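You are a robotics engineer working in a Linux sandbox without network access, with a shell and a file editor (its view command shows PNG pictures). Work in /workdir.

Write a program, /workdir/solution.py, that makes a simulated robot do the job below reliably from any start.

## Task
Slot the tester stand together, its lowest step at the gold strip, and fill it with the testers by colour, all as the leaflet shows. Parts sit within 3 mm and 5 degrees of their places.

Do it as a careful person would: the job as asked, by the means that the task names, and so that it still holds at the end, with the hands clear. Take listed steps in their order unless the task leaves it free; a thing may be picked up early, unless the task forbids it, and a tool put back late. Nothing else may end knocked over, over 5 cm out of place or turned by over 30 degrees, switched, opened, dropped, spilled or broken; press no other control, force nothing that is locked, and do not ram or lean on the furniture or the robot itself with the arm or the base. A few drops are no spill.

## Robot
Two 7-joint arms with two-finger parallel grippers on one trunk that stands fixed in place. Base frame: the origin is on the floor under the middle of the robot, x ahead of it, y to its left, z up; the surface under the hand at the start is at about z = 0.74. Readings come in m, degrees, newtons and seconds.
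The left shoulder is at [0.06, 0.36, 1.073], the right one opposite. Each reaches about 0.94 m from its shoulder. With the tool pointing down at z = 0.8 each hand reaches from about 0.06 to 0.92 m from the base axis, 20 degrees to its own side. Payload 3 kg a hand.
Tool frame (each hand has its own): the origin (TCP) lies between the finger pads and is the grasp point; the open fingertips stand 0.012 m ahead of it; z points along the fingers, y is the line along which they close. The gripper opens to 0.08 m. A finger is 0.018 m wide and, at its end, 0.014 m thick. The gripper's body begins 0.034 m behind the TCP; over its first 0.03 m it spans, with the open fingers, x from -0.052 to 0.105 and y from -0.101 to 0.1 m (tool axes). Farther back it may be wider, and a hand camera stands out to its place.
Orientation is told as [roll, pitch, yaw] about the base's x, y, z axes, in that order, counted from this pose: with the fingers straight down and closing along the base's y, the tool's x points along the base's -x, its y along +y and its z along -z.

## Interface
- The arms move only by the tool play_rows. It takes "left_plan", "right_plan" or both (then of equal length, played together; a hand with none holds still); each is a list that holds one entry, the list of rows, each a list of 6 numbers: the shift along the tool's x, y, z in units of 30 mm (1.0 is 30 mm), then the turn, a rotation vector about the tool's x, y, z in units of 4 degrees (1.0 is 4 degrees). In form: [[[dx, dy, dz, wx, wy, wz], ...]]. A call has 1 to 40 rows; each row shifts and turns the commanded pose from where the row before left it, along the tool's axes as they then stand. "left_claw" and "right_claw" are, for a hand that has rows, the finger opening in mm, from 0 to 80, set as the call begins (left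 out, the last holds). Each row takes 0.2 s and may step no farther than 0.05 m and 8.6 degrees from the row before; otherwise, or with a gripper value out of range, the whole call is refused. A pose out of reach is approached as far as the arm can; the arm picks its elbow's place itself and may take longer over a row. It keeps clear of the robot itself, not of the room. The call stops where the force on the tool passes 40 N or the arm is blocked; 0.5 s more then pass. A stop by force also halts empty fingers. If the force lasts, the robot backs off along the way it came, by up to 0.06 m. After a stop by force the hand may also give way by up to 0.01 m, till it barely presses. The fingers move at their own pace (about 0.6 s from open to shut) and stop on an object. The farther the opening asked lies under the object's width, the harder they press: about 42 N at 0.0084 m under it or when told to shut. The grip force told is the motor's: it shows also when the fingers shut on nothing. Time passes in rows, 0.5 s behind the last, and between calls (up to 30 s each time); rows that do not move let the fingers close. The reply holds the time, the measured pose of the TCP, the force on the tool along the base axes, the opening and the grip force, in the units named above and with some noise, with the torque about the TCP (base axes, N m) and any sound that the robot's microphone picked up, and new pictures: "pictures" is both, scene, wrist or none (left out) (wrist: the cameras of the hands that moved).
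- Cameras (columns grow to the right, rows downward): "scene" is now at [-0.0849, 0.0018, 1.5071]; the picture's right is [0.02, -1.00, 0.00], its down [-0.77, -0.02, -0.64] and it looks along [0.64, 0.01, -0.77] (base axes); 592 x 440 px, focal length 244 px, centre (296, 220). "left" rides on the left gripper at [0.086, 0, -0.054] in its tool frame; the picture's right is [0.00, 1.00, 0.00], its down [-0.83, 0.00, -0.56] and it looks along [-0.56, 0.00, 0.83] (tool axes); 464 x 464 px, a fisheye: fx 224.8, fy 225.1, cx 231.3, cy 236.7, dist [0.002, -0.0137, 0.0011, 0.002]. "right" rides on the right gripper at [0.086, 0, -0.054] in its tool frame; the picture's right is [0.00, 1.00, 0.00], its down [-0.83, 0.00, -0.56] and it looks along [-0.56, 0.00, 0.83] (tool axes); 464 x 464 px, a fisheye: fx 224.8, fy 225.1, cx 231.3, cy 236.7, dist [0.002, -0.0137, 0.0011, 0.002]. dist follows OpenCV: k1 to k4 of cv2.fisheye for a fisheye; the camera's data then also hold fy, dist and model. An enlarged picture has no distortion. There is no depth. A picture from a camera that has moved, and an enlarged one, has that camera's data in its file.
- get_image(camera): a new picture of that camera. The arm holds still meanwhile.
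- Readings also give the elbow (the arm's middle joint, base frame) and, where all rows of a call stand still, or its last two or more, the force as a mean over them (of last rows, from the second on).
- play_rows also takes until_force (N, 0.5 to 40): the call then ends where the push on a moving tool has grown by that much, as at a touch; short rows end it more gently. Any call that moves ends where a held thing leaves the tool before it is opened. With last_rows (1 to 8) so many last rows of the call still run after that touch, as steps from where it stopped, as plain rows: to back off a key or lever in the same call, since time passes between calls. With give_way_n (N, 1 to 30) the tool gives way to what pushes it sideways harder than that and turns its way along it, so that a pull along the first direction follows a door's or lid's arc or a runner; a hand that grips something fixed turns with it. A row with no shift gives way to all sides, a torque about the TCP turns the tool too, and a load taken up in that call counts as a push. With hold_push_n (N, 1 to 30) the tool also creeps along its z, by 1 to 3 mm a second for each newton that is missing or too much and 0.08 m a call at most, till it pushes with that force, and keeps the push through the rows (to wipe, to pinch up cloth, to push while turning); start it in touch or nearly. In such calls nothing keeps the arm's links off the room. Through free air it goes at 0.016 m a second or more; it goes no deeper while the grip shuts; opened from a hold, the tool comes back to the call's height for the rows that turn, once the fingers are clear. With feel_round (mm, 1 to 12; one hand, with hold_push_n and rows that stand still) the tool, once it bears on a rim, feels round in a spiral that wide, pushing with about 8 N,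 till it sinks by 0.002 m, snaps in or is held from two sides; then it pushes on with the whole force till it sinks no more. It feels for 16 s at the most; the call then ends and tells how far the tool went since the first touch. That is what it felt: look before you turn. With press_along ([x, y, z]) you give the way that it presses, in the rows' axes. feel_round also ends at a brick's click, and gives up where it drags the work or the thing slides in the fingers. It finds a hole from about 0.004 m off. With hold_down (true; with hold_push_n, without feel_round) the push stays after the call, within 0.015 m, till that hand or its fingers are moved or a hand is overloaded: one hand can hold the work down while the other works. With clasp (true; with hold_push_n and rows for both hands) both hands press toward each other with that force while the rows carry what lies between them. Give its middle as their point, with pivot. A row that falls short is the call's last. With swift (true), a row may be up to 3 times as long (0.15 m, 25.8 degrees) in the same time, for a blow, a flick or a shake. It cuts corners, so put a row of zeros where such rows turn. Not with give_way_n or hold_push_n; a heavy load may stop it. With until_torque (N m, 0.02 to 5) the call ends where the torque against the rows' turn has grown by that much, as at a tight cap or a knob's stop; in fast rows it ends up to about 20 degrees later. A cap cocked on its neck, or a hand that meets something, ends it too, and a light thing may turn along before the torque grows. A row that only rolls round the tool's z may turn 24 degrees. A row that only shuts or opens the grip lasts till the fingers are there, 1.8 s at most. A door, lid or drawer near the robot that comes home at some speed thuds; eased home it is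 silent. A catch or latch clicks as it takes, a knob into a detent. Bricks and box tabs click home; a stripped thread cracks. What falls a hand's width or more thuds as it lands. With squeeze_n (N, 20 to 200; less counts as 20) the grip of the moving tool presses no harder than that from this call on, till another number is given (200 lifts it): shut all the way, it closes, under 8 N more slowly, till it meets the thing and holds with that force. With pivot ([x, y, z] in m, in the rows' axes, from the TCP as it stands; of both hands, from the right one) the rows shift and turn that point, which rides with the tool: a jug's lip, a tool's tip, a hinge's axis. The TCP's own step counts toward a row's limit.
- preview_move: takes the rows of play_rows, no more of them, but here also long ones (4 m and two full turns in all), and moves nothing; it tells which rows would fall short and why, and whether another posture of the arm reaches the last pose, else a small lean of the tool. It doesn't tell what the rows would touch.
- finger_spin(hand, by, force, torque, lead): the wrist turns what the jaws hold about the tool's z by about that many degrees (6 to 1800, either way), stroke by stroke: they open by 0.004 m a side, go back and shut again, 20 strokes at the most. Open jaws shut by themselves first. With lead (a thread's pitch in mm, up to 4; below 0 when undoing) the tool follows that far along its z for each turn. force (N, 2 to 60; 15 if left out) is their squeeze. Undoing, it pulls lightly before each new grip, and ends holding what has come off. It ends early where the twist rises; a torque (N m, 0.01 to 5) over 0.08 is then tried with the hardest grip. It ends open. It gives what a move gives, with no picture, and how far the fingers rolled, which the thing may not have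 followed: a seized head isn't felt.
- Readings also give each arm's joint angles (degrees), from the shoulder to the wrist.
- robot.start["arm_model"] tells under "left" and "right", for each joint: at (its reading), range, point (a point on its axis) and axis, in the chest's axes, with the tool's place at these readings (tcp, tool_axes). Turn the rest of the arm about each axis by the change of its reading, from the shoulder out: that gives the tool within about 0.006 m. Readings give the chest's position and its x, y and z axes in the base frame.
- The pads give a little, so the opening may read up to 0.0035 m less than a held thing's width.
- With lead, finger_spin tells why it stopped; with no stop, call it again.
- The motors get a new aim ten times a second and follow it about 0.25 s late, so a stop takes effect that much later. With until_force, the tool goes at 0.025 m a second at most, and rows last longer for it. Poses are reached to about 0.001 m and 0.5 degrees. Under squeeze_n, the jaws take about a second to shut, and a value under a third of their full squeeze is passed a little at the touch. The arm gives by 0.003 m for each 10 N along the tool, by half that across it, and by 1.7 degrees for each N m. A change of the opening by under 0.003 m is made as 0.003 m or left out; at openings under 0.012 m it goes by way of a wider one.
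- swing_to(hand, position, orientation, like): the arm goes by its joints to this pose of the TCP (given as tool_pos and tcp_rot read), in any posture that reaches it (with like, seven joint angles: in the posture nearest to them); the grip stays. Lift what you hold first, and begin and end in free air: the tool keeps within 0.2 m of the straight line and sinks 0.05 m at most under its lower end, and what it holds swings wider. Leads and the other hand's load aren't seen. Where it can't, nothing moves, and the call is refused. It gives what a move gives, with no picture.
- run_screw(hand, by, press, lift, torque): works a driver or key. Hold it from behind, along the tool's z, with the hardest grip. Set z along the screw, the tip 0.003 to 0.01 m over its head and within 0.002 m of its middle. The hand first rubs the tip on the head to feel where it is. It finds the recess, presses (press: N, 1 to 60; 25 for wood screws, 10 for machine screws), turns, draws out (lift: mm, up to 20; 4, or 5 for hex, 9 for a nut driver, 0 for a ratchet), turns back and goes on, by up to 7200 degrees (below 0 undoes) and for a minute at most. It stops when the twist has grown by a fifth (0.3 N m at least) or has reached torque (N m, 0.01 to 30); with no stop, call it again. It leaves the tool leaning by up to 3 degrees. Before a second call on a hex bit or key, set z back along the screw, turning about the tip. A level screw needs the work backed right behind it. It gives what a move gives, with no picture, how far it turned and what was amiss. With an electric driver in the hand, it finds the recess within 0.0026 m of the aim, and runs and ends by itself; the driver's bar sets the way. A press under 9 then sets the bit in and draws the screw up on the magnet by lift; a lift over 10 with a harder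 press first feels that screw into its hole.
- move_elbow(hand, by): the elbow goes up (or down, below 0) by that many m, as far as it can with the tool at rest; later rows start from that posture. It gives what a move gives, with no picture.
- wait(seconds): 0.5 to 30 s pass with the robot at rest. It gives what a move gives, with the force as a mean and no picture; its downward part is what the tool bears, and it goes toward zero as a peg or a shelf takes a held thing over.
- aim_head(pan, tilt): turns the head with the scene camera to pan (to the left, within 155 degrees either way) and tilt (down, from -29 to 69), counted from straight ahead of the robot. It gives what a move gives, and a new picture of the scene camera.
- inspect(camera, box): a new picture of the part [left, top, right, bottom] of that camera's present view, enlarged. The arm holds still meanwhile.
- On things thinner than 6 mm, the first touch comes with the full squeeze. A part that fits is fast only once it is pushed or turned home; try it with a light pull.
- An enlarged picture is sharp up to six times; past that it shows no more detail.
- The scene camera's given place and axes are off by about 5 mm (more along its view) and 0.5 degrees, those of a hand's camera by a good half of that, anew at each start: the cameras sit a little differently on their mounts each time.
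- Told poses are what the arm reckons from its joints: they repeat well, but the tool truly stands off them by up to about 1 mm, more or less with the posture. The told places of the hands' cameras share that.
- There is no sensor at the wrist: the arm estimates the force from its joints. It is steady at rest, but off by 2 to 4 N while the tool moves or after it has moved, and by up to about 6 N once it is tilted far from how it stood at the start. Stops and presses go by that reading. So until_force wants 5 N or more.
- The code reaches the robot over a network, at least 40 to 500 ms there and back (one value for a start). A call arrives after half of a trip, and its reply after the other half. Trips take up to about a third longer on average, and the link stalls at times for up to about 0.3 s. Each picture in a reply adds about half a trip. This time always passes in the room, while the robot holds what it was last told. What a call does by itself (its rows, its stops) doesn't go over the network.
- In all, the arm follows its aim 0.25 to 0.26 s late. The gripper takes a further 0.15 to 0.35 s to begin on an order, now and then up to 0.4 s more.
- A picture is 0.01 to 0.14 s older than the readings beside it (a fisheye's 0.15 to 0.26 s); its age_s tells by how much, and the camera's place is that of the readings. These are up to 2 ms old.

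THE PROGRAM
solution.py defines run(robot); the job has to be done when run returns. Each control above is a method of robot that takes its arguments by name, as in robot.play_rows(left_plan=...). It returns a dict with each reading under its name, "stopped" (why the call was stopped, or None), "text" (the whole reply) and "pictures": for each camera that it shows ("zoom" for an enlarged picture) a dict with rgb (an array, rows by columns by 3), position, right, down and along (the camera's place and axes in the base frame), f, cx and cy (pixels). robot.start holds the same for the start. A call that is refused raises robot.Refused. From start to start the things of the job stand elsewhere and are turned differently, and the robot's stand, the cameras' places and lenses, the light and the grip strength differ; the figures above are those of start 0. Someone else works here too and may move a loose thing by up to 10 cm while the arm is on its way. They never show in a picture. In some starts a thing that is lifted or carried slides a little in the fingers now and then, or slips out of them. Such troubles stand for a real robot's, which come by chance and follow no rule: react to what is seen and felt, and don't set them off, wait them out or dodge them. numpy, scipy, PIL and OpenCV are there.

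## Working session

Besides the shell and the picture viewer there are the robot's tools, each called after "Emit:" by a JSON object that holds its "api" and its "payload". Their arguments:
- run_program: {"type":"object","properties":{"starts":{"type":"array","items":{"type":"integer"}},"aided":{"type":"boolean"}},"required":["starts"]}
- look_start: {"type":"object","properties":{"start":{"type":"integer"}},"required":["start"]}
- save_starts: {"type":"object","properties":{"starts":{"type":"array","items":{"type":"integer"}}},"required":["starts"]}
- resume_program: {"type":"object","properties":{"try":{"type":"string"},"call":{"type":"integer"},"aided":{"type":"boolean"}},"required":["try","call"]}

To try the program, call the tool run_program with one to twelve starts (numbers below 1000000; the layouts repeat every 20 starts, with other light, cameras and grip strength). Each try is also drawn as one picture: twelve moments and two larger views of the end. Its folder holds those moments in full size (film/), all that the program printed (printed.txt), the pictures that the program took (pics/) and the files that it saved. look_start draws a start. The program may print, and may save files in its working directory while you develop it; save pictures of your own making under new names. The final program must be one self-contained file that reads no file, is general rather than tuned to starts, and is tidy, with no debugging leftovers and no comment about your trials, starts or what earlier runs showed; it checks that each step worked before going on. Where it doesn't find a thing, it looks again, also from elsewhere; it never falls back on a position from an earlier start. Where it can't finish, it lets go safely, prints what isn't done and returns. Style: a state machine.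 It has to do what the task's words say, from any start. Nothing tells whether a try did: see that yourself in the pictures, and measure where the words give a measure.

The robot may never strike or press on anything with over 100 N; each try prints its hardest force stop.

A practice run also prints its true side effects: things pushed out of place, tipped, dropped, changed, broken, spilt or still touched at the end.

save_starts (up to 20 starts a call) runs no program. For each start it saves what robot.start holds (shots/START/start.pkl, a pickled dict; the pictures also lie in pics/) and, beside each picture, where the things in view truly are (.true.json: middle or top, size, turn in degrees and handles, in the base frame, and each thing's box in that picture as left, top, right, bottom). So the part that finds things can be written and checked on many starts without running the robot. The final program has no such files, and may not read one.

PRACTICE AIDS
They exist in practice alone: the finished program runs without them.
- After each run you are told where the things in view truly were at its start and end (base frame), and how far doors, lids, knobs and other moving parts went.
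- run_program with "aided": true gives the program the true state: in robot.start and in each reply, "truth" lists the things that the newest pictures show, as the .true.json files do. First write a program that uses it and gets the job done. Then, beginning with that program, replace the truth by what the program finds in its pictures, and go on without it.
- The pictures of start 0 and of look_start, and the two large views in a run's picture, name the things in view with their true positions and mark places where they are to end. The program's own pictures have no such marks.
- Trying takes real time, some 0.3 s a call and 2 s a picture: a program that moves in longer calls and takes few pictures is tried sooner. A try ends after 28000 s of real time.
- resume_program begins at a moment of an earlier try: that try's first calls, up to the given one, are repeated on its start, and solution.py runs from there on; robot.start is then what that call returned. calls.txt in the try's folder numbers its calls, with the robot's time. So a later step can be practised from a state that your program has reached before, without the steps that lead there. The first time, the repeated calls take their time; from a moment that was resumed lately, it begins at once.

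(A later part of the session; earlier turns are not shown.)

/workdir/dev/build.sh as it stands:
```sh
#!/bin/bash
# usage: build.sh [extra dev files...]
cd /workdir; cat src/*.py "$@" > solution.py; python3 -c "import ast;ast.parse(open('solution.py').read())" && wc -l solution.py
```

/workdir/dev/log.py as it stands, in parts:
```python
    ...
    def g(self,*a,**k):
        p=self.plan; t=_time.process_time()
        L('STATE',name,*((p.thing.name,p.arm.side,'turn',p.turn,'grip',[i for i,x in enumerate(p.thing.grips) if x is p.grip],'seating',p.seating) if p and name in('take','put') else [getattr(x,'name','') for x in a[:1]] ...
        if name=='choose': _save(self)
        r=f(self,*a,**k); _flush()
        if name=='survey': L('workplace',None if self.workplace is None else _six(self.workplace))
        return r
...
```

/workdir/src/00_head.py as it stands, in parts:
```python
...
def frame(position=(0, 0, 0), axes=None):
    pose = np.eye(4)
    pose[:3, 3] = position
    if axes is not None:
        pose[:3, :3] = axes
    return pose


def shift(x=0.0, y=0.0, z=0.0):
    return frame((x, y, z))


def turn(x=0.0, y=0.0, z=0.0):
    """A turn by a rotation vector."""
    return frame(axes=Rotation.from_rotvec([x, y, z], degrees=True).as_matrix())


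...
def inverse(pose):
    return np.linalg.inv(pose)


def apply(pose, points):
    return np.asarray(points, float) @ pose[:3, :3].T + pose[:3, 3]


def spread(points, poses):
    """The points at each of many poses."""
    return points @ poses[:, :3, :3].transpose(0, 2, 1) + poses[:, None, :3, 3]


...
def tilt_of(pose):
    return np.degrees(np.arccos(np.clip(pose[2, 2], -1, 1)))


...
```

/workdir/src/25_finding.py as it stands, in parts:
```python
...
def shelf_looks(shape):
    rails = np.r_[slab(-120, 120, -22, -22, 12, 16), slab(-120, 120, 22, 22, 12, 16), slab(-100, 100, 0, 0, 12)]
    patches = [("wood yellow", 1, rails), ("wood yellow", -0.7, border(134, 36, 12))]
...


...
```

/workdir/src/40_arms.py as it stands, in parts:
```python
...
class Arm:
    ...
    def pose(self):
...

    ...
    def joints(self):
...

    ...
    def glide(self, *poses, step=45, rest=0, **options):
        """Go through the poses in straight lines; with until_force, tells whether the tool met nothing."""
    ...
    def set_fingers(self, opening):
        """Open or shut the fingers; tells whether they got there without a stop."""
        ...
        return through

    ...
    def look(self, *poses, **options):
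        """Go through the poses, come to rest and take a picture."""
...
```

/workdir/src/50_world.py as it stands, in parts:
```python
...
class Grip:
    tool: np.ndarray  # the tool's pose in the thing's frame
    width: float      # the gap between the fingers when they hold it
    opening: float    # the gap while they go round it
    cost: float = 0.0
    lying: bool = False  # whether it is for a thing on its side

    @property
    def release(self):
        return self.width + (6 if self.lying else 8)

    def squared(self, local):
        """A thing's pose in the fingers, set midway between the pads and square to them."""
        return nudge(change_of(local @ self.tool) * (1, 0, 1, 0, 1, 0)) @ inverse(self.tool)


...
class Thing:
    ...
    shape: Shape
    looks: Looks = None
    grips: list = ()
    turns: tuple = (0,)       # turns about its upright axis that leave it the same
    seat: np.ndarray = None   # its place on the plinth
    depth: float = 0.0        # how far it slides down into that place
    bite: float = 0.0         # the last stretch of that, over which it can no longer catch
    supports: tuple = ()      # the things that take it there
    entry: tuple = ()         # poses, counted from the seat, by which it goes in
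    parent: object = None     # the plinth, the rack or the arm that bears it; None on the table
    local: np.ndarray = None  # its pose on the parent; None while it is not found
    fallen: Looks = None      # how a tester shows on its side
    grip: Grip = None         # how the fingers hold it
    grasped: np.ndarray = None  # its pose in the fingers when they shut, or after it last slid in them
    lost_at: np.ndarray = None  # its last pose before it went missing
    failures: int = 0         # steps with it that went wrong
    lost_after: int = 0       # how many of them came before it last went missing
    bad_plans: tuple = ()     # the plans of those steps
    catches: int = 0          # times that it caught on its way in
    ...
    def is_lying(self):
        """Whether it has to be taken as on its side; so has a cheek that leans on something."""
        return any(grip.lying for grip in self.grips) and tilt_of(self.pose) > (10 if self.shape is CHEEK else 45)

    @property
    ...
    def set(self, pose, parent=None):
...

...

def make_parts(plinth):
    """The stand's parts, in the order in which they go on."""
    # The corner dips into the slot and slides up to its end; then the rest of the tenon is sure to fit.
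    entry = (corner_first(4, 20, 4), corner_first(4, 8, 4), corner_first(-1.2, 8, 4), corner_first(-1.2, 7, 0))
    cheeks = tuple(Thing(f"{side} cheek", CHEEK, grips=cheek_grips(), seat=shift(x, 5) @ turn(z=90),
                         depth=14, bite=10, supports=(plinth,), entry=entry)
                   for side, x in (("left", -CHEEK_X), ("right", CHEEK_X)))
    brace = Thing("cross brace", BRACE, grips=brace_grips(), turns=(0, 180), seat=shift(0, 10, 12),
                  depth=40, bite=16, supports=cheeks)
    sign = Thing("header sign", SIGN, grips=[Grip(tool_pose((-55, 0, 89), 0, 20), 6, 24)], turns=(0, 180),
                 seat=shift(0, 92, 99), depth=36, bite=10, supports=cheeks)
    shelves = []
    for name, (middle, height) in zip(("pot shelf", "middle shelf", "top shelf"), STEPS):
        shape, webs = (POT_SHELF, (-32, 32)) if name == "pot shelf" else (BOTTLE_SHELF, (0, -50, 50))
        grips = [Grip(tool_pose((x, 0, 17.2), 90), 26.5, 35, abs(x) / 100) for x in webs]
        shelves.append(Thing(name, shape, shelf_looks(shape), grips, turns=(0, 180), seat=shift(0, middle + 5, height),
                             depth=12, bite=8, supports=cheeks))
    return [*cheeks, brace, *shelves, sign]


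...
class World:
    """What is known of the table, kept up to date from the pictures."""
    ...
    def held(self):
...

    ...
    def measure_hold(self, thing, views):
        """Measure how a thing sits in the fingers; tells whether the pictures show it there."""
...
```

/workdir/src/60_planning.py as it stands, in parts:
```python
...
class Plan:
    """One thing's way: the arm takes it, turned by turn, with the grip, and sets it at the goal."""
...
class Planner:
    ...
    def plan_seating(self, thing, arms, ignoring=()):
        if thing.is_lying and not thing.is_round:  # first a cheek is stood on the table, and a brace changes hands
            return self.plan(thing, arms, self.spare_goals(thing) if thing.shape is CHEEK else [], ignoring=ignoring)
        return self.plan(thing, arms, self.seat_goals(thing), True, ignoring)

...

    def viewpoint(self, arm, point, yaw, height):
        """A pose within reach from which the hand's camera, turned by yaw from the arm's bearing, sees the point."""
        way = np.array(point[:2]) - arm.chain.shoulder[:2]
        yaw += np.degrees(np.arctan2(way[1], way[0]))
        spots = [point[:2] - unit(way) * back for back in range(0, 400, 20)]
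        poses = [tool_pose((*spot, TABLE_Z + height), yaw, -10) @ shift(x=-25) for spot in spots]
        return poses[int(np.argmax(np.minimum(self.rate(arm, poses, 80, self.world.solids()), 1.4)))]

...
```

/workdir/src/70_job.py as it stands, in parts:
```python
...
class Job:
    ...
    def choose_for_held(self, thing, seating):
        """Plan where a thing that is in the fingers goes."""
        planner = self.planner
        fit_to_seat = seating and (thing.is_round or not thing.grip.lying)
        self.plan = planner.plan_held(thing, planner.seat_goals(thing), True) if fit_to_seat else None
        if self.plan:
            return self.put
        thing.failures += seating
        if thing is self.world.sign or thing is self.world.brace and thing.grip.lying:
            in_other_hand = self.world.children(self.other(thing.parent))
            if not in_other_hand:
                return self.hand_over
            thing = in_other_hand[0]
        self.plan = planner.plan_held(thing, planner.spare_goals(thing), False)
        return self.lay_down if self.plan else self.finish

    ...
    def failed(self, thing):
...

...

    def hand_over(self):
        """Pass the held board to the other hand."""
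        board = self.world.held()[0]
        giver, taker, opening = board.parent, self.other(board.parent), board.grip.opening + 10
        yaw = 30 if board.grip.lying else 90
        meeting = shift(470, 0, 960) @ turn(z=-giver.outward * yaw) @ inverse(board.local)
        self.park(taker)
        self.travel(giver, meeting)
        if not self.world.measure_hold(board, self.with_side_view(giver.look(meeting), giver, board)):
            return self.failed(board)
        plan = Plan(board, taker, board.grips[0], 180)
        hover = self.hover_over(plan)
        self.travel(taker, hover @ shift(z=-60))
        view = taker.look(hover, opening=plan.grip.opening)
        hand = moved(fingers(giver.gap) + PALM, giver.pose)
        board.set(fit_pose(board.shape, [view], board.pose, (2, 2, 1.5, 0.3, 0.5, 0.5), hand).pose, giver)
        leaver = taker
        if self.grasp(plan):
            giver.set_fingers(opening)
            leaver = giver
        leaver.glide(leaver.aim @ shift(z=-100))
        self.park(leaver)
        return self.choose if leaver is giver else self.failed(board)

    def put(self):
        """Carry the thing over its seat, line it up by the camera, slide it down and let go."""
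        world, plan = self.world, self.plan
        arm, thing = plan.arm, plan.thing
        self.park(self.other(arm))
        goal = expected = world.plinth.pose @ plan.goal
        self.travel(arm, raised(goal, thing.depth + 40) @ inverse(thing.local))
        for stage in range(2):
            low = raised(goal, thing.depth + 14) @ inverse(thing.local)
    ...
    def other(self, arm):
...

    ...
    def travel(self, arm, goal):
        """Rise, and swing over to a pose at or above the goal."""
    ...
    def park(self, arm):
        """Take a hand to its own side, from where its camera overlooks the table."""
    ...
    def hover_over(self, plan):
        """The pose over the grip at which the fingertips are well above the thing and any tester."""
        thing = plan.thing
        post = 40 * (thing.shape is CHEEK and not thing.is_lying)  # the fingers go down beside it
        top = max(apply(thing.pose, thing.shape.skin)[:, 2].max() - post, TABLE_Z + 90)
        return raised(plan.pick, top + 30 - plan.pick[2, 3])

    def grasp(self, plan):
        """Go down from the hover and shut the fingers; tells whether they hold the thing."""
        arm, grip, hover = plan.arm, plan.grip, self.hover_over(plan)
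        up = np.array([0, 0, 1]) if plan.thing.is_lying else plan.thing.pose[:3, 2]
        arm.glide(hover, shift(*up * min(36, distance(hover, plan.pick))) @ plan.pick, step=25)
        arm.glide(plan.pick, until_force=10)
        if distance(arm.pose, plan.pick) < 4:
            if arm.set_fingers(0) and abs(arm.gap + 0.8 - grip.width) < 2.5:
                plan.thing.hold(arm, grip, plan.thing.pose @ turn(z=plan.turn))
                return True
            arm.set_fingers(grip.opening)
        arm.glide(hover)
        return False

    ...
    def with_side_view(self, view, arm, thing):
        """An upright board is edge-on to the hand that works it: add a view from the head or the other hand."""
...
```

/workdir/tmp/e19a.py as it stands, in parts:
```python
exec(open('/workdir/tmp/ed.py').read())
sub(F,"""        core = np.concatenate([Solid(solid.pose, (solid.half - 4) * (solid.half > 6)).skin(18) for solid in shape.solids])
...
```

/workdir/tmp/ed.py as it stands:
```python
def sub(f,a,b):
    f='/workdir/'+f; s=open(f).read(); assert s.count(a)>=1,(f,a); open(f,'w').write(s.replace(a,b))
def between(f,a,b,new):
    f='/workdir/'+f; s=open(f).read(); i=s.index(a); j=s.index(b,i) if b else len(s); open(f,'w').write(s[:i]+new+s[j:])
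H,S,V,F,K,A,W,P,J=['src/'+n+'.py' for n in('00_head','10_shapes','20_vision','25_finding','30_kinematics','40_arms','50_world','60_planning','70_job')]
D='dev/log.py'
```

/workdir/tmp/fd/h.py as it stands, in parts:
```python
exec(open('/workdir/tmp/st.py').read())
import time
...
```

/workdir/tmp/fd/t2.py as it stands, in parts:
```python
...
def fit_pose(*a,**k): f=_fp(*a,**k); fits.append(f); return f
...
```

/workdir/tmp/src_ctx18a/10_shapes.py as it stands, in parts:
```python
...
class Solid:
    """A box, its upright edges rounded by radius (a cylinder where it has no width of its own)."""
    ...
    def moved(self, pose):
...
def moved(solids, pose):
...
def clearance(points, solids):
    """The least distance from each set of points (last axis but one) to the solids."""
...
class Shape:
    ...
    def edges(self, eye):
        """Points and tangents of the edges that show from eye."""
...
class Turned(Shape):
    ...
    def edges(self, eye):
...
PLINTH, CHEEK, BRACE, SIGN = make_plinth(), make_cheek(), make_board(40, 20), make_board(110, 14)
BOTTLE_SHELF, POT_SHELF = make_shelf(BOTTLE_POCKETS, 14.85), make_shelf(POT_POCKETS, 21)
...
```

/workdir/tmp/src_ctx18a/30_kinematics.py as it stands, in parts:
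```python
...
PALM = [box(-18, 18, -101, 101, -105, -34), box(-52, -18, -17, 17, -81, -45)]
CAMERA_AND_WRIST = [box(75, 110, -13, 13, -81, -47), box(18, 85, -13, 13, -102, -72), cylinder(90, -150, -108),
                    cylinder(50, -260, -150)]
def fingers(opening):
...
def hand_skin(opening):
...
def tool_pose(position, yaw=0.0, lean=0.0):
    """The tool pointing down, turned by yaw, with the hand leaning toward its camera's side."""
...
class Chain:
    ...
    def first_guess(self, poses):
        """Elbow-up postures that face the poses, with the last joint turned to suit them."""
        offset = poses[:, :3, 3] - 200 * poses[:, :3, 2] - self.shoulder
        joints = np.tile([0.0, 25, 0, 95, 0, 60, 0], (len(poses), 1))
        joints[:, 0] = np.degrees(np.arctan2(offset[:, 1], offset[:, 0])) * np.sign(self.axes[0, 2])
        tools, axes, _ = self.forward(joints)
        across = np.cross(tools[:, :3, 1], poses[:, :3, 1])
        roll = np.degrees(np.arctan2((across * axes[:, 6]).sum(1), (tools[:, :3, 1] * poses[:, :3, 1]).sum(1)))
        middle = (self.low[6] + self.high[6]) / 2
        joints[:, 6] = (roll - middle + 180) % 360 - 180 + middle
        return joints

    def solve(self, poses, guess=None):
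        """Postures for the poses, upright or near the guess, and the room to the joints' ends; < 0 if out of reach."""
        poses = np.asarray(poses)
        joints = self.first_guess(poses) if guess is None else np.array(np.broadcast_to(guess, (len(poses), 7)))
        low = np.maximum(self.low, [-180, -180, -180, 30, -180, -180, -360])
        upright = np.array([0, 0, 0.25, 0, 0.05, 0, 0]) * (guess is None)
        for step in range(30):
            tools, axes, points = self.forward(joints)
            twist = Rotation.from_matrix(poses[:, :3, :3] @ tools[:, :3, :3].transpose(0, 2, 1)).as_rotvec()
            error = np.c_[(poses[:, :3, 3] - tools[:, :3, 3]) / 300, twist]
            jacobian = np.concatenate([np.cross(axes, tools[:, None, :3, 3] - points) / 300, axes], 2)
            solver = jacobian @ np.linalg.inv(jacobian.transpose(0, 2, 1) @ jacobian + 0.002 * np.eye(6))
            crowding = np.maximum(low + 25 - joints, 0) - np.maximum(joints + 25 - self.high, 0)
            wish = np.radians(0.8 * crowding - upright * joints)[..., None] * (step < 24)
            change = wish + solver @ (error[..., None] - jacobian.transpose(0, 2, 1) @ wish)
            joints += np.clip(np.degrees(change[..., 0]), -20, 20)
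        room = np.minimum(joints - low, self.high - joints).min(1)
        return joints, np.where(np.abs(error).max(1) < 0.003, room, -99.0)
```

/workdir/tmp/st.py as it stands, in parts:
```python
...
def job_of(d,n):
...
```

```bash
cd /workdir; cat tmp/st.py; cat > tmp/ho.py <<'EOF'
exec(open('/workdir/tmp/st.py').read())
J=job_of('runs/059_start8',126); W=J.world
def solids_of(arm,pose,q,gap):
    limbs=[Solid(frame(m),np.full(3,50.)) for m in arm.chain.limbs(q[None])[0]]
    return moved(fingers(gap)+PALM+CAMERA_AND_WRIST,pose), arm.chain.limbs(q[None])[0]
def rep(giver,g,taker,t):
    (q,),(r,)=giver.chain.solve([g]); (q1,),(r1,)=giver.chain.solve([g@shift(z=-100)],q); (q2,),(r2,)=taker.chain.solve([t]); (q3,),(r3,)=taker.chain.solve([t@shift(z=-100)])
    h,l=solids_of(giver,g,q,60); h2,l2=solids_of(taker,t,q2,24)
    hh=clearance(apply(t,hand_skin(24)),h); ll=min(np.linalg.norm(l[:,None]-l2[None],axis=2).min()-116,clearance(l,h2)-58,clearance(l2,h)-58)
    return 'room %4.0f %4.0f taker %4.0f %4.0f hands %3.0f limbs %3.0f'%(r,r1,r2,r3,hh,ll),q.round()
b=W.brace
for giver in J.arms[1:]:
  for gi in (3,4):
    for yaw in range(-180,180,15):
        P=shift(470,0,960)@turn(z=yaw); g=P@b.grips[gi].tool; t=P@turn(z=180)@b.grips[0].tool
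        s,q=rep(giver,g,J.other(giver),t)
        if '-99' not in s: print(giver.side,gi,yaw,'bearing %4.0f'%np.degrees(np.arctan2(g[1,2],g[0,2])),s,q)
EOF
python3 tmp/ho.py
```

```text
# load a Job from a job_###.pkl (offline)
exec(open('/workdir/dev/dbg.py').read())
np.set_printoptions(precision=1,suppress=True,linewidth=200)
class R:
    class Refused(Exception): pass
def set_arm(a,pose,gap=None):
    j=a.chain.solve([pose])[0][0]; ang=Rotation.from_matrix((pose@inverse(DOWN))[:3,:3]).as_euler('xyz',degrees=True)
    a.link.reply=dict(a.link.reply,**{a.side+'_tool_pos':pose[:3,3]/1000,a.side+'_tcp_rot':ang,a.side+'_joint angles':j}); a.aim=pose
    if gap is not None: a.link.reply[a.side+'_finger_gap']=gap/1000
def job_of(d,n):
    st=pickle.load(open(f'/workdir/runs/{d}/job_{n:03d}.pkl','rb')); s=int(d.split('start')[1])%20
    r=R(); r.start=pickle.load(open(f'/workdir/shots/{s}/start.pkl','rb')); r.start.update(st['start']); J=Job(r)
    nm=lambda p:getattr(p,'name',getattr(p,'side',None)); P={nm(x):x for x in J.world.things+J.arms}; P[None]=None
    for k,(l,p,f) in st['things'].items(): P[k].local,P[k].parent,P[k].grasped,P[k].grip=l,P[p],l,(P[k].grips or [None])[0]
    for a,c,m in zip(J.arms,st['corr'],st['aim']): a.camera_correction=c; set_arm(a,m)
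    J.scene_correction,J.world.table,J.workplace=st['scene'],st['table'].reshape(-1,2),st['workplace']
    return J,PTraceback (most recent call last):
  File "/workdir/tmp/ho.py", line 2, in <module>
    J=job_of('runs/059_start8',126); W=J.world
  File "<string>", line 11, in job_of
FileNotFoundError: [Errno 2] No such file or directory: '/workdir/runs/runs/059_start8/job_126.pkl'
```

```bash
cd /workdir; sed -i "s#J=job_of('runs/059_start8',126); W=J.world#J,_=job_of('059_start8',126); W=J.world#" tmp/ho.py; python3 tmp/ho.py; grep -h -B1 -A12 "STATE hand_over" runs/04[3-5]*/log.txt runs/059*/log.txt | grep -E "play_ . .*\[ *-?(89|90)\.|swing . .*\[ *-?(89|90)\." | awk '{$1="";$2="";print}' | sed 's/F .*//' | grep -E "swing| [0-9][0-9] " | sort | uniq | head -20
```

```text
right 3 -180 bearing   90 room   -1   -1 taker   42   50 hands  27 limbs 142 [  8.  21.  11. 128. 104.  78. 120.]
right 3 -165 bearing  105 room   -6   -6 taker   44   52 hands  27 limbs  63 [ 12.  27.   7. 117.  90.  86. 125.]
right 3 -150 bearing  120 room  -11  -11 taker   43   43 hands  27 limbs  46 [ 18.  35.   1. 105.  81.  97. 130.]
right 3 -135 bearing  135 room  -14  -16 taker   27   27 hands  27 limbs  15 [ 24.  43.  -5.  91.  75. 109. 133.]
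right 3 -120 bearing  150 room  -16  -28 taker   13   13 hands  27 limbs -18 [ 29.  52.  -9.  76.  71. 122. 135.]
right 3 15 bearing  -75 room   57   41 taker   55   63 hands  27 limbs  28 [ 69.  39.  -3.  97. -48. 122.  57.]
right 3 30 bearing  -60 room   61   59 taker   53   61 hands  27 limbs  44 [ 71.  30.  -3. 112. -58. 111.  58.]
right 3 45 bearing  -45 room   48   58 taker   50   58 hands  27 limbs  65 [ 71.  22.  -3. 126. -70. 101.  60.]
right 3 60 bearing  -30 room   36   40 taker   48   55 hands  27 limbs  83 [ 69.  14.  -3. 138. -84.  92.  62.]
right 3 75 bearing  -15 room   26   24 taker   45   53 hands  27 limbs  96 [  64.    8.   -2.  148. -102.   84.   66.]
right 3 90 bearing   -0 room   20   11 taker   43   51 hands  27 limbs 106 [  55.    3.   -2.  154. -124.   76.   71.]
right 3 105 bearing   15 room   16    3 taker   41   49 hands  27 limbs 112 [  45.    1.   -1.  156. -148.   70.   78.]
right 3 120 bearing   30 room  -22  -19 taker   40   48 hands  27 limbs 105 [ 36.   1.  -1. 155. 186.  67.  87.]
right 3 135 bearing   45 room    2    6 taker   39   47 hands  27 limbs 142 [ 26.   4.   3. 151. 162.  66.  97.]
right 3 150 bearing   60 room   13   12 taker   39   47 hands  27 limbs 142 [ 17.   9.   7. 145. 140.  69. 106.]
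right 3 165 bearing   75 room    6    6 taker   40   48 hands  27 limbs 142 [ 10.  14.  10. 137. 121.  72. 113.]
right 4 -150 bearing  -60 room   52   33 taker   43   43 hands  27 limbs -41 [  66.   47.   -7.   84.  -65.  110. -136.]
right 4 -135 bearing  -45 room   60   54 taker   27   27 hands  27 limbs -35 [  69.   39.   -7.   98.  -73.   99. -132.]
right 4 -120 bearing  -30 room   63   66 taker   13   13 hands  27 limbs -23 [  71.   31.   -7.  111.  -84.   90. -128.]
right 4 -105 bearing  -15 room   51   50 taker   -0   -2 hands  27 limbs  -2 [  71.   24.   -7.  123.  -97.   82. -123.]
right 4 -90 bearing    0 room   41   34 taker  -13  -15 hands  27 limbs  24 [  69.   17.   -6.  133. -112.   76. -117.]
right 4 -75 bearing   15 room   33   21 taker    0   -1 hands  27 limbs  46 [  66.   11.   -5.  141. -130.   71. -110.]
right 4 -60 bearing   30 room   13   10 taker   13   12 hands  27 limbs  63 [  61.    6.   -4.  148. -151.   67. -102.]
right 4 -45 bearing   45 room  -22  -21 taker   26   26 hands  27 limbs  77 [ 49.   3.   1. 153. 186.  66. -92.]
right 4 -30 bearing   60 room    3    2 taker   39   39 hands  27 limbs  65 [ 43.   1.  -1. 156. 161.  68. -83.]
right 4 -15 bearing   75 room   18    6 taker   53   53 hands  27 limbs  71 [ 33.   2.   1. 156. 136.  73. -74.]
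right 4 0 bearing   90 room   23   17 taker   57   65 hands  27 limbs 122 [ 23.   5.   2. 151. 113.  80. -68.]
right 4 15 bearing  105 room   31   32 taker   55   63 hands  27 limbs 137 [ 16.  11.   3. 143.  93.  88. -64.]
right 4 30 bearing  120 room   41   49 taker   53   61 hands  27 limbs 142 [ 12.  18.   4. 133.  77.  96. -61.]
right 4 45 bearing  135 room   54   65 taker   50   58 hands  27 limbs 142 [ 11.  25.   4. 120.  63. 106. -58.]
right 4 60 bearing  150 room   63   53 taker   48   55 hands  27 limbs  85 [ 12.  34.   4. 105.  52. 116. -57.]
right 4 75 bearing  165 room   51   24 taker   45   53 hands  27 limbs  72 [ 15.  43.   4.  88.  43. 128. -57.]
  play_ r 27 [404.8 -26.6 979.9] [-89.8 0. 30.3] 
  swing r 0 [414.1 -43.3 979.8] [90.1 0.1 29.9] 
  swing r 0 [414.2 -43.7 980. ] [90.2 0.1 29.8] 
```

```bash
cd /workdir; cat > tmp/ho2.py <<'EOF'
exec(open('/workdir/tmp/ho.py').read().split('b=W.brace')[0])
print(J.right.chain.low,J.right.chain.high)
sh=W.shelves[1]; tool=shift(0,0,-1)
giver=J.right; taker=J.left; out=[]
for z in (980,1060):
  for axis in 'xy':
    for roll in (0,30,45,60,75,90,-30,-45,-60,-75,-90):
      best=None
      Ps=np.array([shift(470,0,z)@turn(z=yaw)@turn(**{axis:roll}) for yaw in range(-180,180,15)])
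      qa,ra=giver.chain.solve(Ps@tool); rb1=giver.chain.solve(Ps@tool@shift(z=-100),qa)[1]
      res=[]
      for tz in (0,180):
        qb,rb=taker.chain.solve(Ps@turn(z=tz)@sh.grips[0].tool)
        la,lb=giver.chain.limbs(qa),taker.chain.limbs(qb)
        ap=np.linalg.norm(la[:,:,None]-lb[:,None],axis=-1).min((1,2))-116
        low=np.minimum(la[...,2].min(1)-58,spread(hand_skin(60),Ps@tool@shift(z=-100))[...,2].min(1))
        m=np.min([ra,rb1,rb,ap/3],0); k=m.argmax()
        res.append('tz %d yaw %4d room %3.0f %3.0f %3.0f apart %3.0f low %4.0f %s'%(tz,-180+15*k,ra[k],rb1[k],rb[k],ap[k],low[k],qa[k].round()) if m[k]>10 else '')
      if any(res): print(z,axis,roll,' | '.join(res))
EOF
python3 tmp/ho2.py
```

```text
[-164.  -99. -164.    6. -164.  -33. -209.] [164.  99. 164. 174. 164. 179. 119.]
980 x 0 tz 0 yaw -150 room  27  13  50 apart 187 low  619 [  6.  72.  28. 101. 106. 152. -57.] | tz 180 yaw  -15 room  26  13  50 apart 190 low  619 [  6.  73.  29. 101. 106. 151.  78.]
980 x 30 tz 0 yaw   90 room  44  33  59 apart 194 low  643 [  84.   55.  -25.  122. -109.  129.  -88.] | tz 180 yaw   90 room  44  33  72 apart 195 low  643 [  84.   55.  -25.  122. -109.  129.  -88.]
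980 x 45 tz 0 yaw   75 room  50  44  48 apart 187 low  690 [  79.   44.  -16.  124. -105.  122. -103.] | tz 180 yaw   75 room  50  44  52 apart 187 low  690 [  79.   44.  -16.  124. -105.  122. -103.]
980 x 60 tz 0 yaw   90 room  37  35  46 apart 224 low  756 [  84.   32.  -21.  137. -116.  105.  -97.] | tz 180 yaw   90 room  37  35  46 apart 224 low  756 [  84.   32.  -21.  137. -116.  105.  -97.]
980 x 75 tz 0 yaw -180 room  36  34  33 apart 317 low  828 [ 12.  22.   8. 138. 112.  95. -71.] | tz 180 yaw -180 room  36  34  33 apart 317 low  828 [ 12.  22.   8. 138. 112.  95. -71.]
980 x 90 tz 0 yaw -180 room  35  29  33 apart 316 low  879 [ 18.  13.   5. 139. 109.  79. -65.] | tz 180 yaw -180 room  35  29  33 apart 316 low  879 [ 18.  13.   5. 139. 109.  79. -65.]
980 x -30 tz 0 yaw  -15 room  38  32  40 apart 257 low  643 [ -5.  56.  29. 124. 109. 127.  81.] | tz 180 yaw  -15 room  38  32  42 apart 257 low  643 [ -5.  56.  29. 124. 109. 127.  81.]
980 x -45 tz 0 yaw  -30 room  36  36  49 apart 295 low  690 [-11.  47.  35. 138. 124. 115.  73.] | tz 180 yaw  -30 room  36  36  49 apart 294 low  690 [-11.  47.  35. 138. 124. 115.  73.]
980 x -60 tz 0 yaw  -15 room  25  30  41 apart 308 low  756 [  2.  30.  20. 141. 125. 106.  94.] | tz 180 yaw  -15 room  25  30  41 apart 308 low  756 [  2.  30.  20. 141. 125. 106.  94.]
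980 x -75 tz 0 yaw  -15 room  18  21  42 apart 318 low  828 [ 12.  18.  12. 145. 129.  91. 101.] | tz 180 yaw  -15 room  18  21  42 apart 318 low  828 [ 12.  18.  12. 145. 129.  91. 101.]
980 x -90 tz 0 yaw  -90 room  31  23  22 apart 169 low  879 [  63.   11.   -4.  143. -119.   76.   67.] | tz 180 yaw  -90 room  31  23  22 apart 169 low  879 [  63.   11.   -4.  143. -119.   76.   67.]
980 y 0 tz 0 yaw -150 room  27  13  50 apart 187 low  619 [  6.  72.  28. 101. 106. 152. -57.] | tz 180 yaw  -15 room  26  13  50 apart 190 low  619 [  6.  73.  29. 101. 106. 151.  78.]
980 y 30 tz 0 yaw  105 room  43  30  34 apart 228 low  643 [   2.   56.   21.  114.  100.  132. -164.] | tz 180 yaw  105 room  43  30  34 apart 228 low  643 [   2.   56.   21.  114.  100.  132. -164.]
980 y 45 tz 0 yaw  150 room  39  21  36 apart 273 low  690 [  10.   60.   13.   90.   80.  139. -133.] | tz 180 yaw  120 room  49  37  35 apart 222 low  690 [   6.   50.   14.  111.   92.  127. -152.]
980 y 60  | tz 180 yaw   90 room  40  38  35 apart 296 low  756 [   9.   32.   10.  134.  113.  110. -167.]
980 y 75  | tz 180 yaw   90 room  36  34  33 apart 317 low  827 [  14.   22.    5.  138.  113.   96. -161.]
980 y 90  | tz 180 yaw   90 room  35  29  33 apart 316 low  870 [  20.   13.    3.  139.  110.   79. -155.]
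980 y -30 tz 0 yaw -180 room  45  33  72 apart 188 low  643 [  82.   54.  -23.  122. -110.  131.    1.] | tz 180 yaw  -75 room  43  30  34 apart 228 low  643 [  2.  56.  21. 114. 100. 132.  16.]
980 y -45 tz 0 yaw  165 room  50  45  52 apart 185 low  690 [  77.   44.  -14.  124. -106.  123.  -13.] | tz 180 yaw  135 room  47  34  32 apart 124 low  690 [ 75.  52. -13. 106. -88. 129. -33.]
980 y -60 tz 0 yaw -180 room  36  35  46 apart 222 low  756 [  72.   30.  -10.  138. -120.  110.  -10.] | tz 180 yaw  135 room  54  44  22 apart  65 low  756 [ 74.  45. -10. 108. -83. 120. -33.]
980 y -75 tz 0 yaw  -90 room  36  34  33 apart 317 low  828 [ 14.  22.   5. 138. 113.  96.  19.] | 
980 y -90 tz 0 yaw  -90 room  35  29  33 apart 316 low  890 [ 20.  13.   3. 139. 110.  79.  25.] | 
1060 x 0 tz 0 yaw -180 room  28  25  56 apart 198 low  699 [  4.  60.  31. 112. 114. 151. -84.] | tz 180 yaw   60 room  28  25  56 apart 109 low  699 [  78.   60.  -31.  112. -114.  151. -118.]
1060 x 30 tz 0 yaw   90 room  43  42  61 apart 199 low  723 [  83.   40.  -25.  131. -120.  130.  -95.] | tz 180 yaw   90 room  43  42  65 apart 199 low  723 [  83.   40.  -25.  131. -120.  130.  -95.]
1060 x 45 tz 0 yaw   75 room  43  47  45 apart 193 low  770 [  75.   31.  -13.  131. -114.  123. -111.] | tz 180 yaw   75 room  43  47  45 apart 193 low  770 [  75.   31.  -13.  131. -114.  123. -111.]
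1060 x 60 tz 0 yaw -180 room  35  34  35 apart 302 low  836 [ 11.  18.  10. 139. 118. 108. -68.] | tz 180 yaw -180 room  35  34  35 apart 303 low  836 [ 11.  18.  10. 139. 118. 108. -68.]
1060 x 75 tz 0 yaw -180 room  33  29  33 apart 317 low  908 [ 15.   9.   6. 141. 115.  92. -62.] | tz 180 yaw -180 room  33  29  33 apart 317 low  908 [ 15.   9.   6. 141. 115.  92. -62.]
1060 x 90 tz 0 yaw -180 room  33  28  32 apart 316 low  959 [ 21.   2.   2. 141. 109.  76. -55.] | tz 180 yaw -180 room  33  28  32 apart 316 low  959 [ 21.   2.   2. 141. 109.  76. -55.]
1060 x -30 tz 0 yaw  -30 room  39  41  44 apart 282 low  723 [-14.  46.  41. 135. 122. 124.  72.] | tz 180 yaw  -30 room  39  41  52 apart 282 low  723 [-14.  46.  41. 135. 122. 124.  72.]
1060 x -45 tz 0 yaw  -30 room  24  25  52 apart 295 low  770 [ -6.  27.  34. 145. 140. 117.  84.] | tz 180 yaw  -30 room  24  25  52 apart 295 low  770 [ -6.  27.  34. 145. 140. 117.  84.]
1060 x -60 tz 0 yaw  -75 room  21  17  55 apart 276 low  836 [  71.   12.  -15.  149. -143.  103.   80.] | tz 180 yaw  -75 room  21  17  55 apart 276 low  836 [  71.   12.  -15.  149. -143.  103.   80.]
1060 x -75 tz 0 yaw  -75 room  22  11  49 apart 253 low  908 [  58.    1.   -4.  151. -142.   83.   73.] | tz 180 yaw  -75 room  22  11  49 apart 253 low  908 [  58.    1.   -4.  151. -142.   83.   73.]
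1060 x -90 tz 0 yaw  -90 room  30  21  24 apart 178 low  959 [  59.   -1.   -2.  144. -117.   71.   58.] | tz 180 yaw  -90 room  30  21  24 apart 178 low  959 [  59.   -1.   -2.  144. -117.   71.   58.]
1060 y 0 tz 0 yaw -180 room  28  25  56 apart 198 low  699 [  4.  60.  31. 112. 114. 151. -84.] | tz 180 yaw   60 room  28  25  56 apart 109 low  699 [  78.   60.  -31.  112. -114.  151. -118.]
1060 y 30 tz 0 yaw  105 room  44  38  36 apart 231 low  723 [   7.   42.   17.  123.  112.  135. -157.] | tz 180 yaw  105 room  44  38  36 apart 231 low  723 [   7.   42.   17.  123.  112.  135. -157.]
1060 y 45 tz 0 yaw  120 room  51  45  30 apart 225 low  770 [   8.   38.   12.  118.   99.  128. -146.] | tz 180 yaw   90 room  39  40  37 apart 263 low  770 [  12.   28.   10.  135.  121.  123. -163.]
1060 y 60 tz 0 yaw  165 room  36  20  31 apart 250 low  836 [  15.   52.   10.   82.   73.  143. -123.] | tz 180 yaw   90 room  35  34  35 apart 300 low  836 [  15.   18.    5.  139.  119.  109. -158.]
1060 y 75 tz 0 yaw  165 room  41  10  28 apart 238 low  907 [  17.   48.    7.   79.   63.  138. -129.] | tz 180 yaw   90 room  33  29  33 apart 317 low  907 [  19.    9.    2.  141.  115.   93. -152.]
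1060 y 90  | tz 180 yaw   90 room  33  28  32 apart 316 low  950 [  22.    2.    1.  141.  109.   76. -145.]
1060 y -30 tz 0 yaw  165 room  45  39  61 apart 176 low  723 [  77.   40.  -18.  126. -115.  134.  -18.] | tz 180 yaw  -90 room  44  38  40 apart 234 low  723 [  7.  39.  17. 129. 120. 134.  13.]
1060 y -45 tz 0 yaw  165 room  43  47  45 apart 193 low  770 [  72.   30.  -10.  131. -115.  124.  -22.] | tz 180 yaw  135 room  48  43  32 apart 120 low  770 [ 74.  40. -12. 113. -95. 131. -39.]
1060 y -60 tz 0 yaw  -90 room  35  34  35 apart 300 low  836 [ 15.  18.   5. 139. 119. 109.  22.] | tz 180 yaw  -15 room  36  20  31 apart 250 low  836 [ 15.  52.  10.  82.  73. 143.  57.]
1060 y -75 tz 0 yaw  -90 room  33  29  33 apart 317 low  908 [ 19.   9.   2. 141. 115.  93.  28.] | tz 180 yaw  -15 room  41  10  28 apart 238 low  908 [ 17.  48.   7.  79.  63. 138.  51.]
1060 y -90 tz 0 yaw  -90 room  33  28  32 apart 316 low  970 [ 22.   2.   1. 141. 109.  76.  35.] | 
```

```bash
cd /workdir; cat > tmp/e19b.py <<'EOF'
exec(open('/workdir/tmp/ed.py').read())
sub(W,'''        """Whether it has to be taken as on its side; so has a cheek that leans on something."""
        return any(grip.lying for grip in self.grips) and tilt_of(self.pose) > (10 if self.shape is CHEEK else 45)
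''','''        return tilt_of(self.pose) > self.most_tilt
''')
sub(W,"""    entry: tuple = ()         # poses, counted from the seat, by which it goes in
""","""    entry: tuple = ()         # poses, counted from the seat, by which it goes in
    most_tilt: float = 45.0   # beyond this it counts as lying, and needs a grip for that
""")
sub(W,"depth=14, bite=10, supports=(plinth,), entry=entry)","depth=14, bite=10, supports=(plinth,), entry=entry, most_tilt=10)")
sub(W,"""        shape, webs = (POT_SHELF, (-32, 32)) if name == "pot shelf" else (BOTTLE_SHELF, (0, -50, 50))
        grips = [Grip(tool_pose((x, 0, 17.2), 90), 26.5, 35, abs(x) / 100) for x in webs]
        shelves.append(Thing(name, shape, shelf_looks(shape), grips, turns=(0, 180), seat=shift(0, middle + 5, height),
                             depth=12, bite=8, supports=cheeks))
""","""        shape, webs = (POT_SHELF, (-32, 32)) if name == "pot shelf" else (BOTTLE_SHELF, (0, -50, 50))
        shelves.append(Thing(name, shape, shelf_looks(shape), shelf_grips(webs), turns=(0, 180),
                             seat=shift(0, middle + 5, height), depth=12, bite=8, supports=cheeks, most_tilt=90))
""")
sub(W,'''def make_parts(plinth):
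''','''def shelf_grips(webs):
    """By the web between two pockets; bottom up, by its edges."""
    grips = [Grip(tool_pose((x, 0, 17.2), 90), 26.5, 35, abs(x) / 100) for x in webs]
    return grips + [Grip(shift(x, 0, -1.5), 54, 68, abs(x) / 100, lying=True) for x in (0, -40, 40)]


def make_parts(plinth):
''')
sub(W,"lying: bool = False  # whether it is for a thing on its side","lying: bool = False  # whether it is for a thing on its side, or bottom up")
sub(P,"# first a cheek is stood on the table, and a brace changes hands","# first a cheek is stood on the table; others change hands")
sub(J,"        if thing is self.world.sign or thing is self.world.brace and thing.grip.lying:\n",
      "        if thing is self.world.sign or thing.grip.lying and thing in (self.world.brace, *self.world.shelves):\n")
between(J,"    def hand_over(self):","    def put(self):",'''    def hand_over(self):
        """Pass the held part to the other hand."""
        part = self.world.held()[0]
        giver, taker, opening = part.parent, self.other(part.parent), part.grip.opening + 10
        meeting = self.planner.meeting(part)
        self.park(taker)
        self.travel(giver, meeting)
        if not self.world.measure_hold(part, self.with_side_view(giver.look(meeting), giver, part)):
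            return self.failed(part)
        plan = Plan(part, taker, part.grips[0], 180)
        hover = self.hover_over(plan)
        self.travel(taker, hover @ shift(z=-60))
        view = taker.look(hover, opening=plan.grip.opening)
        hand = moved(fingers(giver.gap) + PALM, giver.pose)
        part.set(fit_pose(part.shape, [view], part.pose, (2, 2, 1.5, 0.3, 0.5, 0.5), hand).pose, giver)
        leaver = taker
        if self.grasp(plan):
            giver.set_fingers(opening)
            leaver = giver
        leaver.glide(leaver.aim @ shift(z=-100))
        self.park(leaver)
        return self.choose if leaver is giver else self.failed(part)

''')
sub(J,"""        thing = plan.thing
        post = 40""","""        thing = plan.thing
        if thing in self.world.shelves and thing.parent in self.arms:  # it is passed on sideways
            return plan.pick @ shift(z=-60)
        post = 40""")
sub(J,"if plan.thing.is_lying else plan.thing.pose[:3, 2]","if grip.lying else plan.thing.pose[:3, 2]")
sub(P,'''    def viewpoint(self''','''    def meeting(self, part):
        """The pose at which a hand offers a part to the other one, such that their forearms don't cross."""
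        outward, grip = part.parent.outward, part.grip
        yaw = 90 if not grip.lying else 30 if grip.tool[1, 3] * outward > 0 else 70
        attitude = turn(z=180) @ turn(x=-outward * 90) if part in self.world.shelves else turn(z=-outward * yaw)
        return shift(470, 0, 1020 if grip.lying else 960) @ attitude @ inverse(part.local)

    def viewpoint(self''')
EOF
python3 tmp/e19b.py; grep -n "def between" -A6 tmp/ed.py; dev/build.sh; grep -n "def put" src/70_job.py; cat > tmp/ho3.py <<'EOF'
exec(open('/workdir/tmp/ho.py').read().split('b=W.brace')[0])
for giver in J.arms:
  for t in (W.brace,W.shelves[0],W.shelves[1]):
    for g in t.grips:
        if g.lying:
            t.parent,t.grip,t.local=giver,g,inverse(g.tool)
            m=J.planner.meeting(t); print(giver.side,t.name,g.tool[:3,3],*rep(giver,m,J.other(giver),m@t.local@turn(z=180)@t.grips[0].tool))
EOF
python3 tmp/ho3.py
```

```text
3:def between(f,a,b,new):
4-    f='/workdir/'+f; s=open(f).read(); i=s.index(a); j=s.index(b,i) if b else len(s); open(f,'w').write(s[:i]+new+s[j:])
5-H,S,V,F,K,A,W,P,J=['src/'+n+'.py' for n in('00_head','10_shapes','20_vision','25_finding','30_kinematics','40_arms','50_world','60_planning','70_job')]
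6-D='dev/log.py'
2235 solution.py
220:    def put(self):
left cross brace [-70.   10.2  20. ] room   40   47 taker   57   68 hands  27 limbs 142 [ 13.   9.   2. 134.  78.  98. -54.]
left cross brace [-70.  -10.2  20. ] room  -94  -94 taker   50   61 hands  27 limbs 104 [  62.    0.    1.  147.  -96.   86. -303.]
left pot shelf [ 0.   0.  -1.5] room   33   28 taker   27   22 hands  21 limbs 142 [ 20.   7.   3. 141. 109.  78. -60.]
left pot shelf [-40.    0.   -1.5] room   40   35 taker   27   22 hands  41 limbs 142 [ 17.  12.   4. 134. 107.  78. -58.]
left pot shelf [40.   0.  -1.5] room   27   21 taker   27   22 hands  21 limbs 142 [ 23.   2.   2. 147. 112.  78. -62.]
left middle shelf [ 0.   0.  -1.5] room   33   28 taker   32   28 hands  21 limbs 142 [ 20.   7.   3. 141. 109.  78. -60.]
left middle shelf [-40.    0.   -1.5] room   40   35 taker   32   28 hands  21 limbs 142 [ 17.  12.   4. 134. 107.  78. -58.]
left middle shelf [40.   0.  -1.5] room   27   21 taker   32   28 hands  21 limbs 142 [ 23.   2.   2. 147. 112.  78. -62.]
right cross brace [-70.   10.2  20. ] room   27   28 taker   50   60 hands  27 limbs 104 [ 64.   0.  -1. 147. -96.  86.  57.]
right cross brace [-70.  -10.2  20. ] room   40   47 taker   57   67 hands  27 limbs 142 [ 13.  10.   2. 134.  78.  98. -54.]
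right pot shelf [ 0.   0.  -1.5] room   33   28 taker   27   22 hands  21 limbs 142 [ 20.   7.   3. 141. 109.  78. -60.]
right pot shelf [-40.    0.   -1.5] room   40   35 taker   27   22 hands  41 limbs 142 [ 16.  12.   4. 134. 107.  78. -58.]
right pot shelf [40.   0.  -1.5] room   27   21 taker   27   22 hands  21 limbs 142 [ 23.   2.   2. 147. 112.  78. -62.]
right middle shelf [ 0.   0.  -1.5] room   33   28 taker   32   28 hands  21 limbs 142 [ 20.   7.   3. 141. 109.  78. -60.]
right middle shelf [-40.    0.   -1.5] room   40   35 taker   32   28 hands  21 limbs 142 [ 16.  12.   4. 134. 107.  78. -58.]
right middle shelf [40.   0.  -1.5] room   27   21 taker   32   28 hands  21 limbs 142 [ 23.   2.   2. 147. 112.  78. -62.]
```

```bash
cd /workdir; cat > tmp/e19c.py <<'EOF'
exec(open('/workdir/tmp/ed.py').read())
sub(K,"""        roll = np.degrees(np.arctan2((across * axes[:, 6]).sum(1), (tools[:, :3, 1] * poses[:, :3, 1]).sum(1)))
        middle = (self.low[6] + self.high[6]) / 2
        joints[:, 6] = (roll - middle + 180) % 360 - 180 + middle
        return joints
""","""        roll = np.arctan2((across * axes[:, 6]).sum(1), (tools[:, :3, 1] * poses[:, :3, 1]).sum(1))
        joints[:, 6] = np.degrees(roll)
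        return joints
""")
sub(K,"""        for step in range(30):
            tools, axes""","""        middle = (self.low[6] + self.high[6]) / 2
        for step in range(30):
            if guess is None:
                joints[:, 6] = (joints[:, 6] - middle + 180) % 360 - 180 + middle
            tools, axes""")
EOF
python3 tmp/e19c.py; dev/build.sh; python3 tmp/ho3.py | head -3; cat dev/resume.sh; ls runs/059_start11/job_*; sed -n '150,162p' runs/059_start11/calls.txt
```

```text
2237 solution.py
left cross brace [-70.   10.2  20. ] room   40   47 taker   57   68 hands  27 limbs 142 [ 13.   9.   2. 134.  78.  98. -54.]
left cross brace [-70.  -10.2  20. ] room   27   28 taker   50   61 hands  27 limbs 104 [ 63.   0.  -0. 147. -96.  86.  57.]
left pot shelf [ 0.   0.  -1.5] room   33   28 taker   27   22 hands  21 limbs 142 [ 20.   7.   3. 141. 109.  78. -60.]
#!/bin/bash
# usage: resume.sh runs/NNN_startS CALL [extra dev files]  -> builds a solution.py that goes on from that 'choose'
cd /workdir; python3 -c "import sys;print('RESUME=%r'%open('$1/job_%03d.pkl'%$2,'rb').read())" > tmp/resume_state.py; shift; shift; dev/build.sh dev/log.py tmp/resume_state.py "$@"
runs/059_start11/job_019.pkl
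runs/059_start11/job_047.pkl
runs/059_start11/job_074.pkl
runs/059_start11/job_081.pkl
runs/059_start11/job_095.pkl
runs/059_start11/job_105.pkl
runs/059_start11/job_131.pkl
runs/059_start11/job_149.pkl
runs/059_start11/job_161.pkl
runs/059_start11/job_170.pkl
runs/059_start11/job_179.pkl
runs/059_start11/job_188.pkl
runs/059_start11/job_194.pkl
150 304.1 s swing_to
151 305.4 s play_rows
152 307.4 s play_rows
153 309.6 s play_rows
154 310.9 s play_rows
155 312.2 s play_rows
156 314.0 s play_rows
157 317.1 s play_rows
158 318.5 s play_rows
159 319.8 s play_rows
160 321.6 s wait
161 322.5 s play_rows
162 323.4 s play_rows
```

```bash
cd /workdir; cat > dev/one_shelf.py <<'EOF'
_waiting=World.waiting
def waiting(self):
    w=_waiting(self)
    return w if (w and not w[0].is_round) else []
World.waiting=waiting
EOF
rm dev/one_shelf.py; dev/resume.sh runs/059_start11 161 dev/parts_only.py
```

```text
2364 solution.py
```

Emit:
{"api": "resume_program", "payload": {"try": "runs/059_start11", "call": 160, "aided": true}}

```text
start 11: the program ran to its end; ended at 523 s after 102 calls; force stops 0; side effects: none; picture: runs/060_start11/film.png
truly, at the start (base frame, m): stand plinth middle [0.571, 0.074, 0.753], turned -91.0 degrees; stepped cheek middle [0.568, -0.104, 0.82], turned -1.0 degrees; stepped cheek middle [0.567, -0.154, 0.82], turned -1.0 degrees; cross brace middle [0.567, -0.204, 0.766], turned -1.0 degrees; header sign middle [0.566, -0.254, 0.801], turned -1.0 degrees; tester pot middle [0.348, -0.343, 0.76], turned -50.0 degrees; tester pot middle [0.388, 0.333, 0.76], turned -71.0 degrees; tester pot middle [0.541, -0.355, 0.76], turned -126.0 degrees; pot shelf middle [0.599, 0.345, 0.746], turned -2.0 degrees; tester dropper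 middle [0.404, 0.399, 0.784], turned -51.0 degrees; tester dropper middle [0.727, -0.377, 0.784], turned -26.0 degrees; tester dropper middle [0.384, 0.082, 0.784], turned 112.0 degrees; tester dropper middle [0.339, -0.157, 0.784], turned 93.0 degrees; bottle shelf middle [0.567, 0.259, 0.746], turned 1.0 degrees; tester spray middle [0.343, 0.451, 0.784], turned -124.0 degrees; tester spray middle [0.377, -0.274, 0.784], turned -12.0 degrees
truly, at the end (base frame, m): stand plinth middle [0.571, 0.074, 0.753], turned -91.0 degrees; stepped cheek middle [0.579, 0.182, 0.826], turned -1.0 degrees; stepped cheek middle [0.574, -0.034, 0.826], turned -1.0 degrees; cross brace middle [0.581, 0.074, 0.797], turned -92.0 degrees; header sign middle [0.663, 0.072, 0.92], turned -91.0 degrees; tester pot middle [0.348, -0.343, 0.76], turned -50.0 degrees; tester pot middle [0.388, 0.333, 0.76], turned -71.0 degrees; tester pot middle [0.541, -0.355, 0.76], turned -126.0 degrees; pot shelf middle [0.504, 0.076, 0.792], turned 89.0 degrees; tester dropper middle [0.404, 0.399, 0.784], turned -51.0 degrees; tester dropper middle [0.727, -0.377, 0.784], turned -26.0 degrees; tester dropper middle [0.384, 0.082, 0.784], turned 112.0 degrees; tester dropper middle [0.339, -0.157, 0.784], turned 93.0 degrees; bottle shelf middle [0.62, 0.073, 0.856], turned 89.0 degrees; tester spray middle [0.343, 0.451, 0.784], turned -124.0 degrees; tester spray middle [0.377, -0.274, 0.784], turned -12.0 degrees
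Not done: pink spray, purple spray, teal spray, black spray, brown dropper, red dropper, orange dropper, blue dropper, white pot, yellow pot, green pot
```

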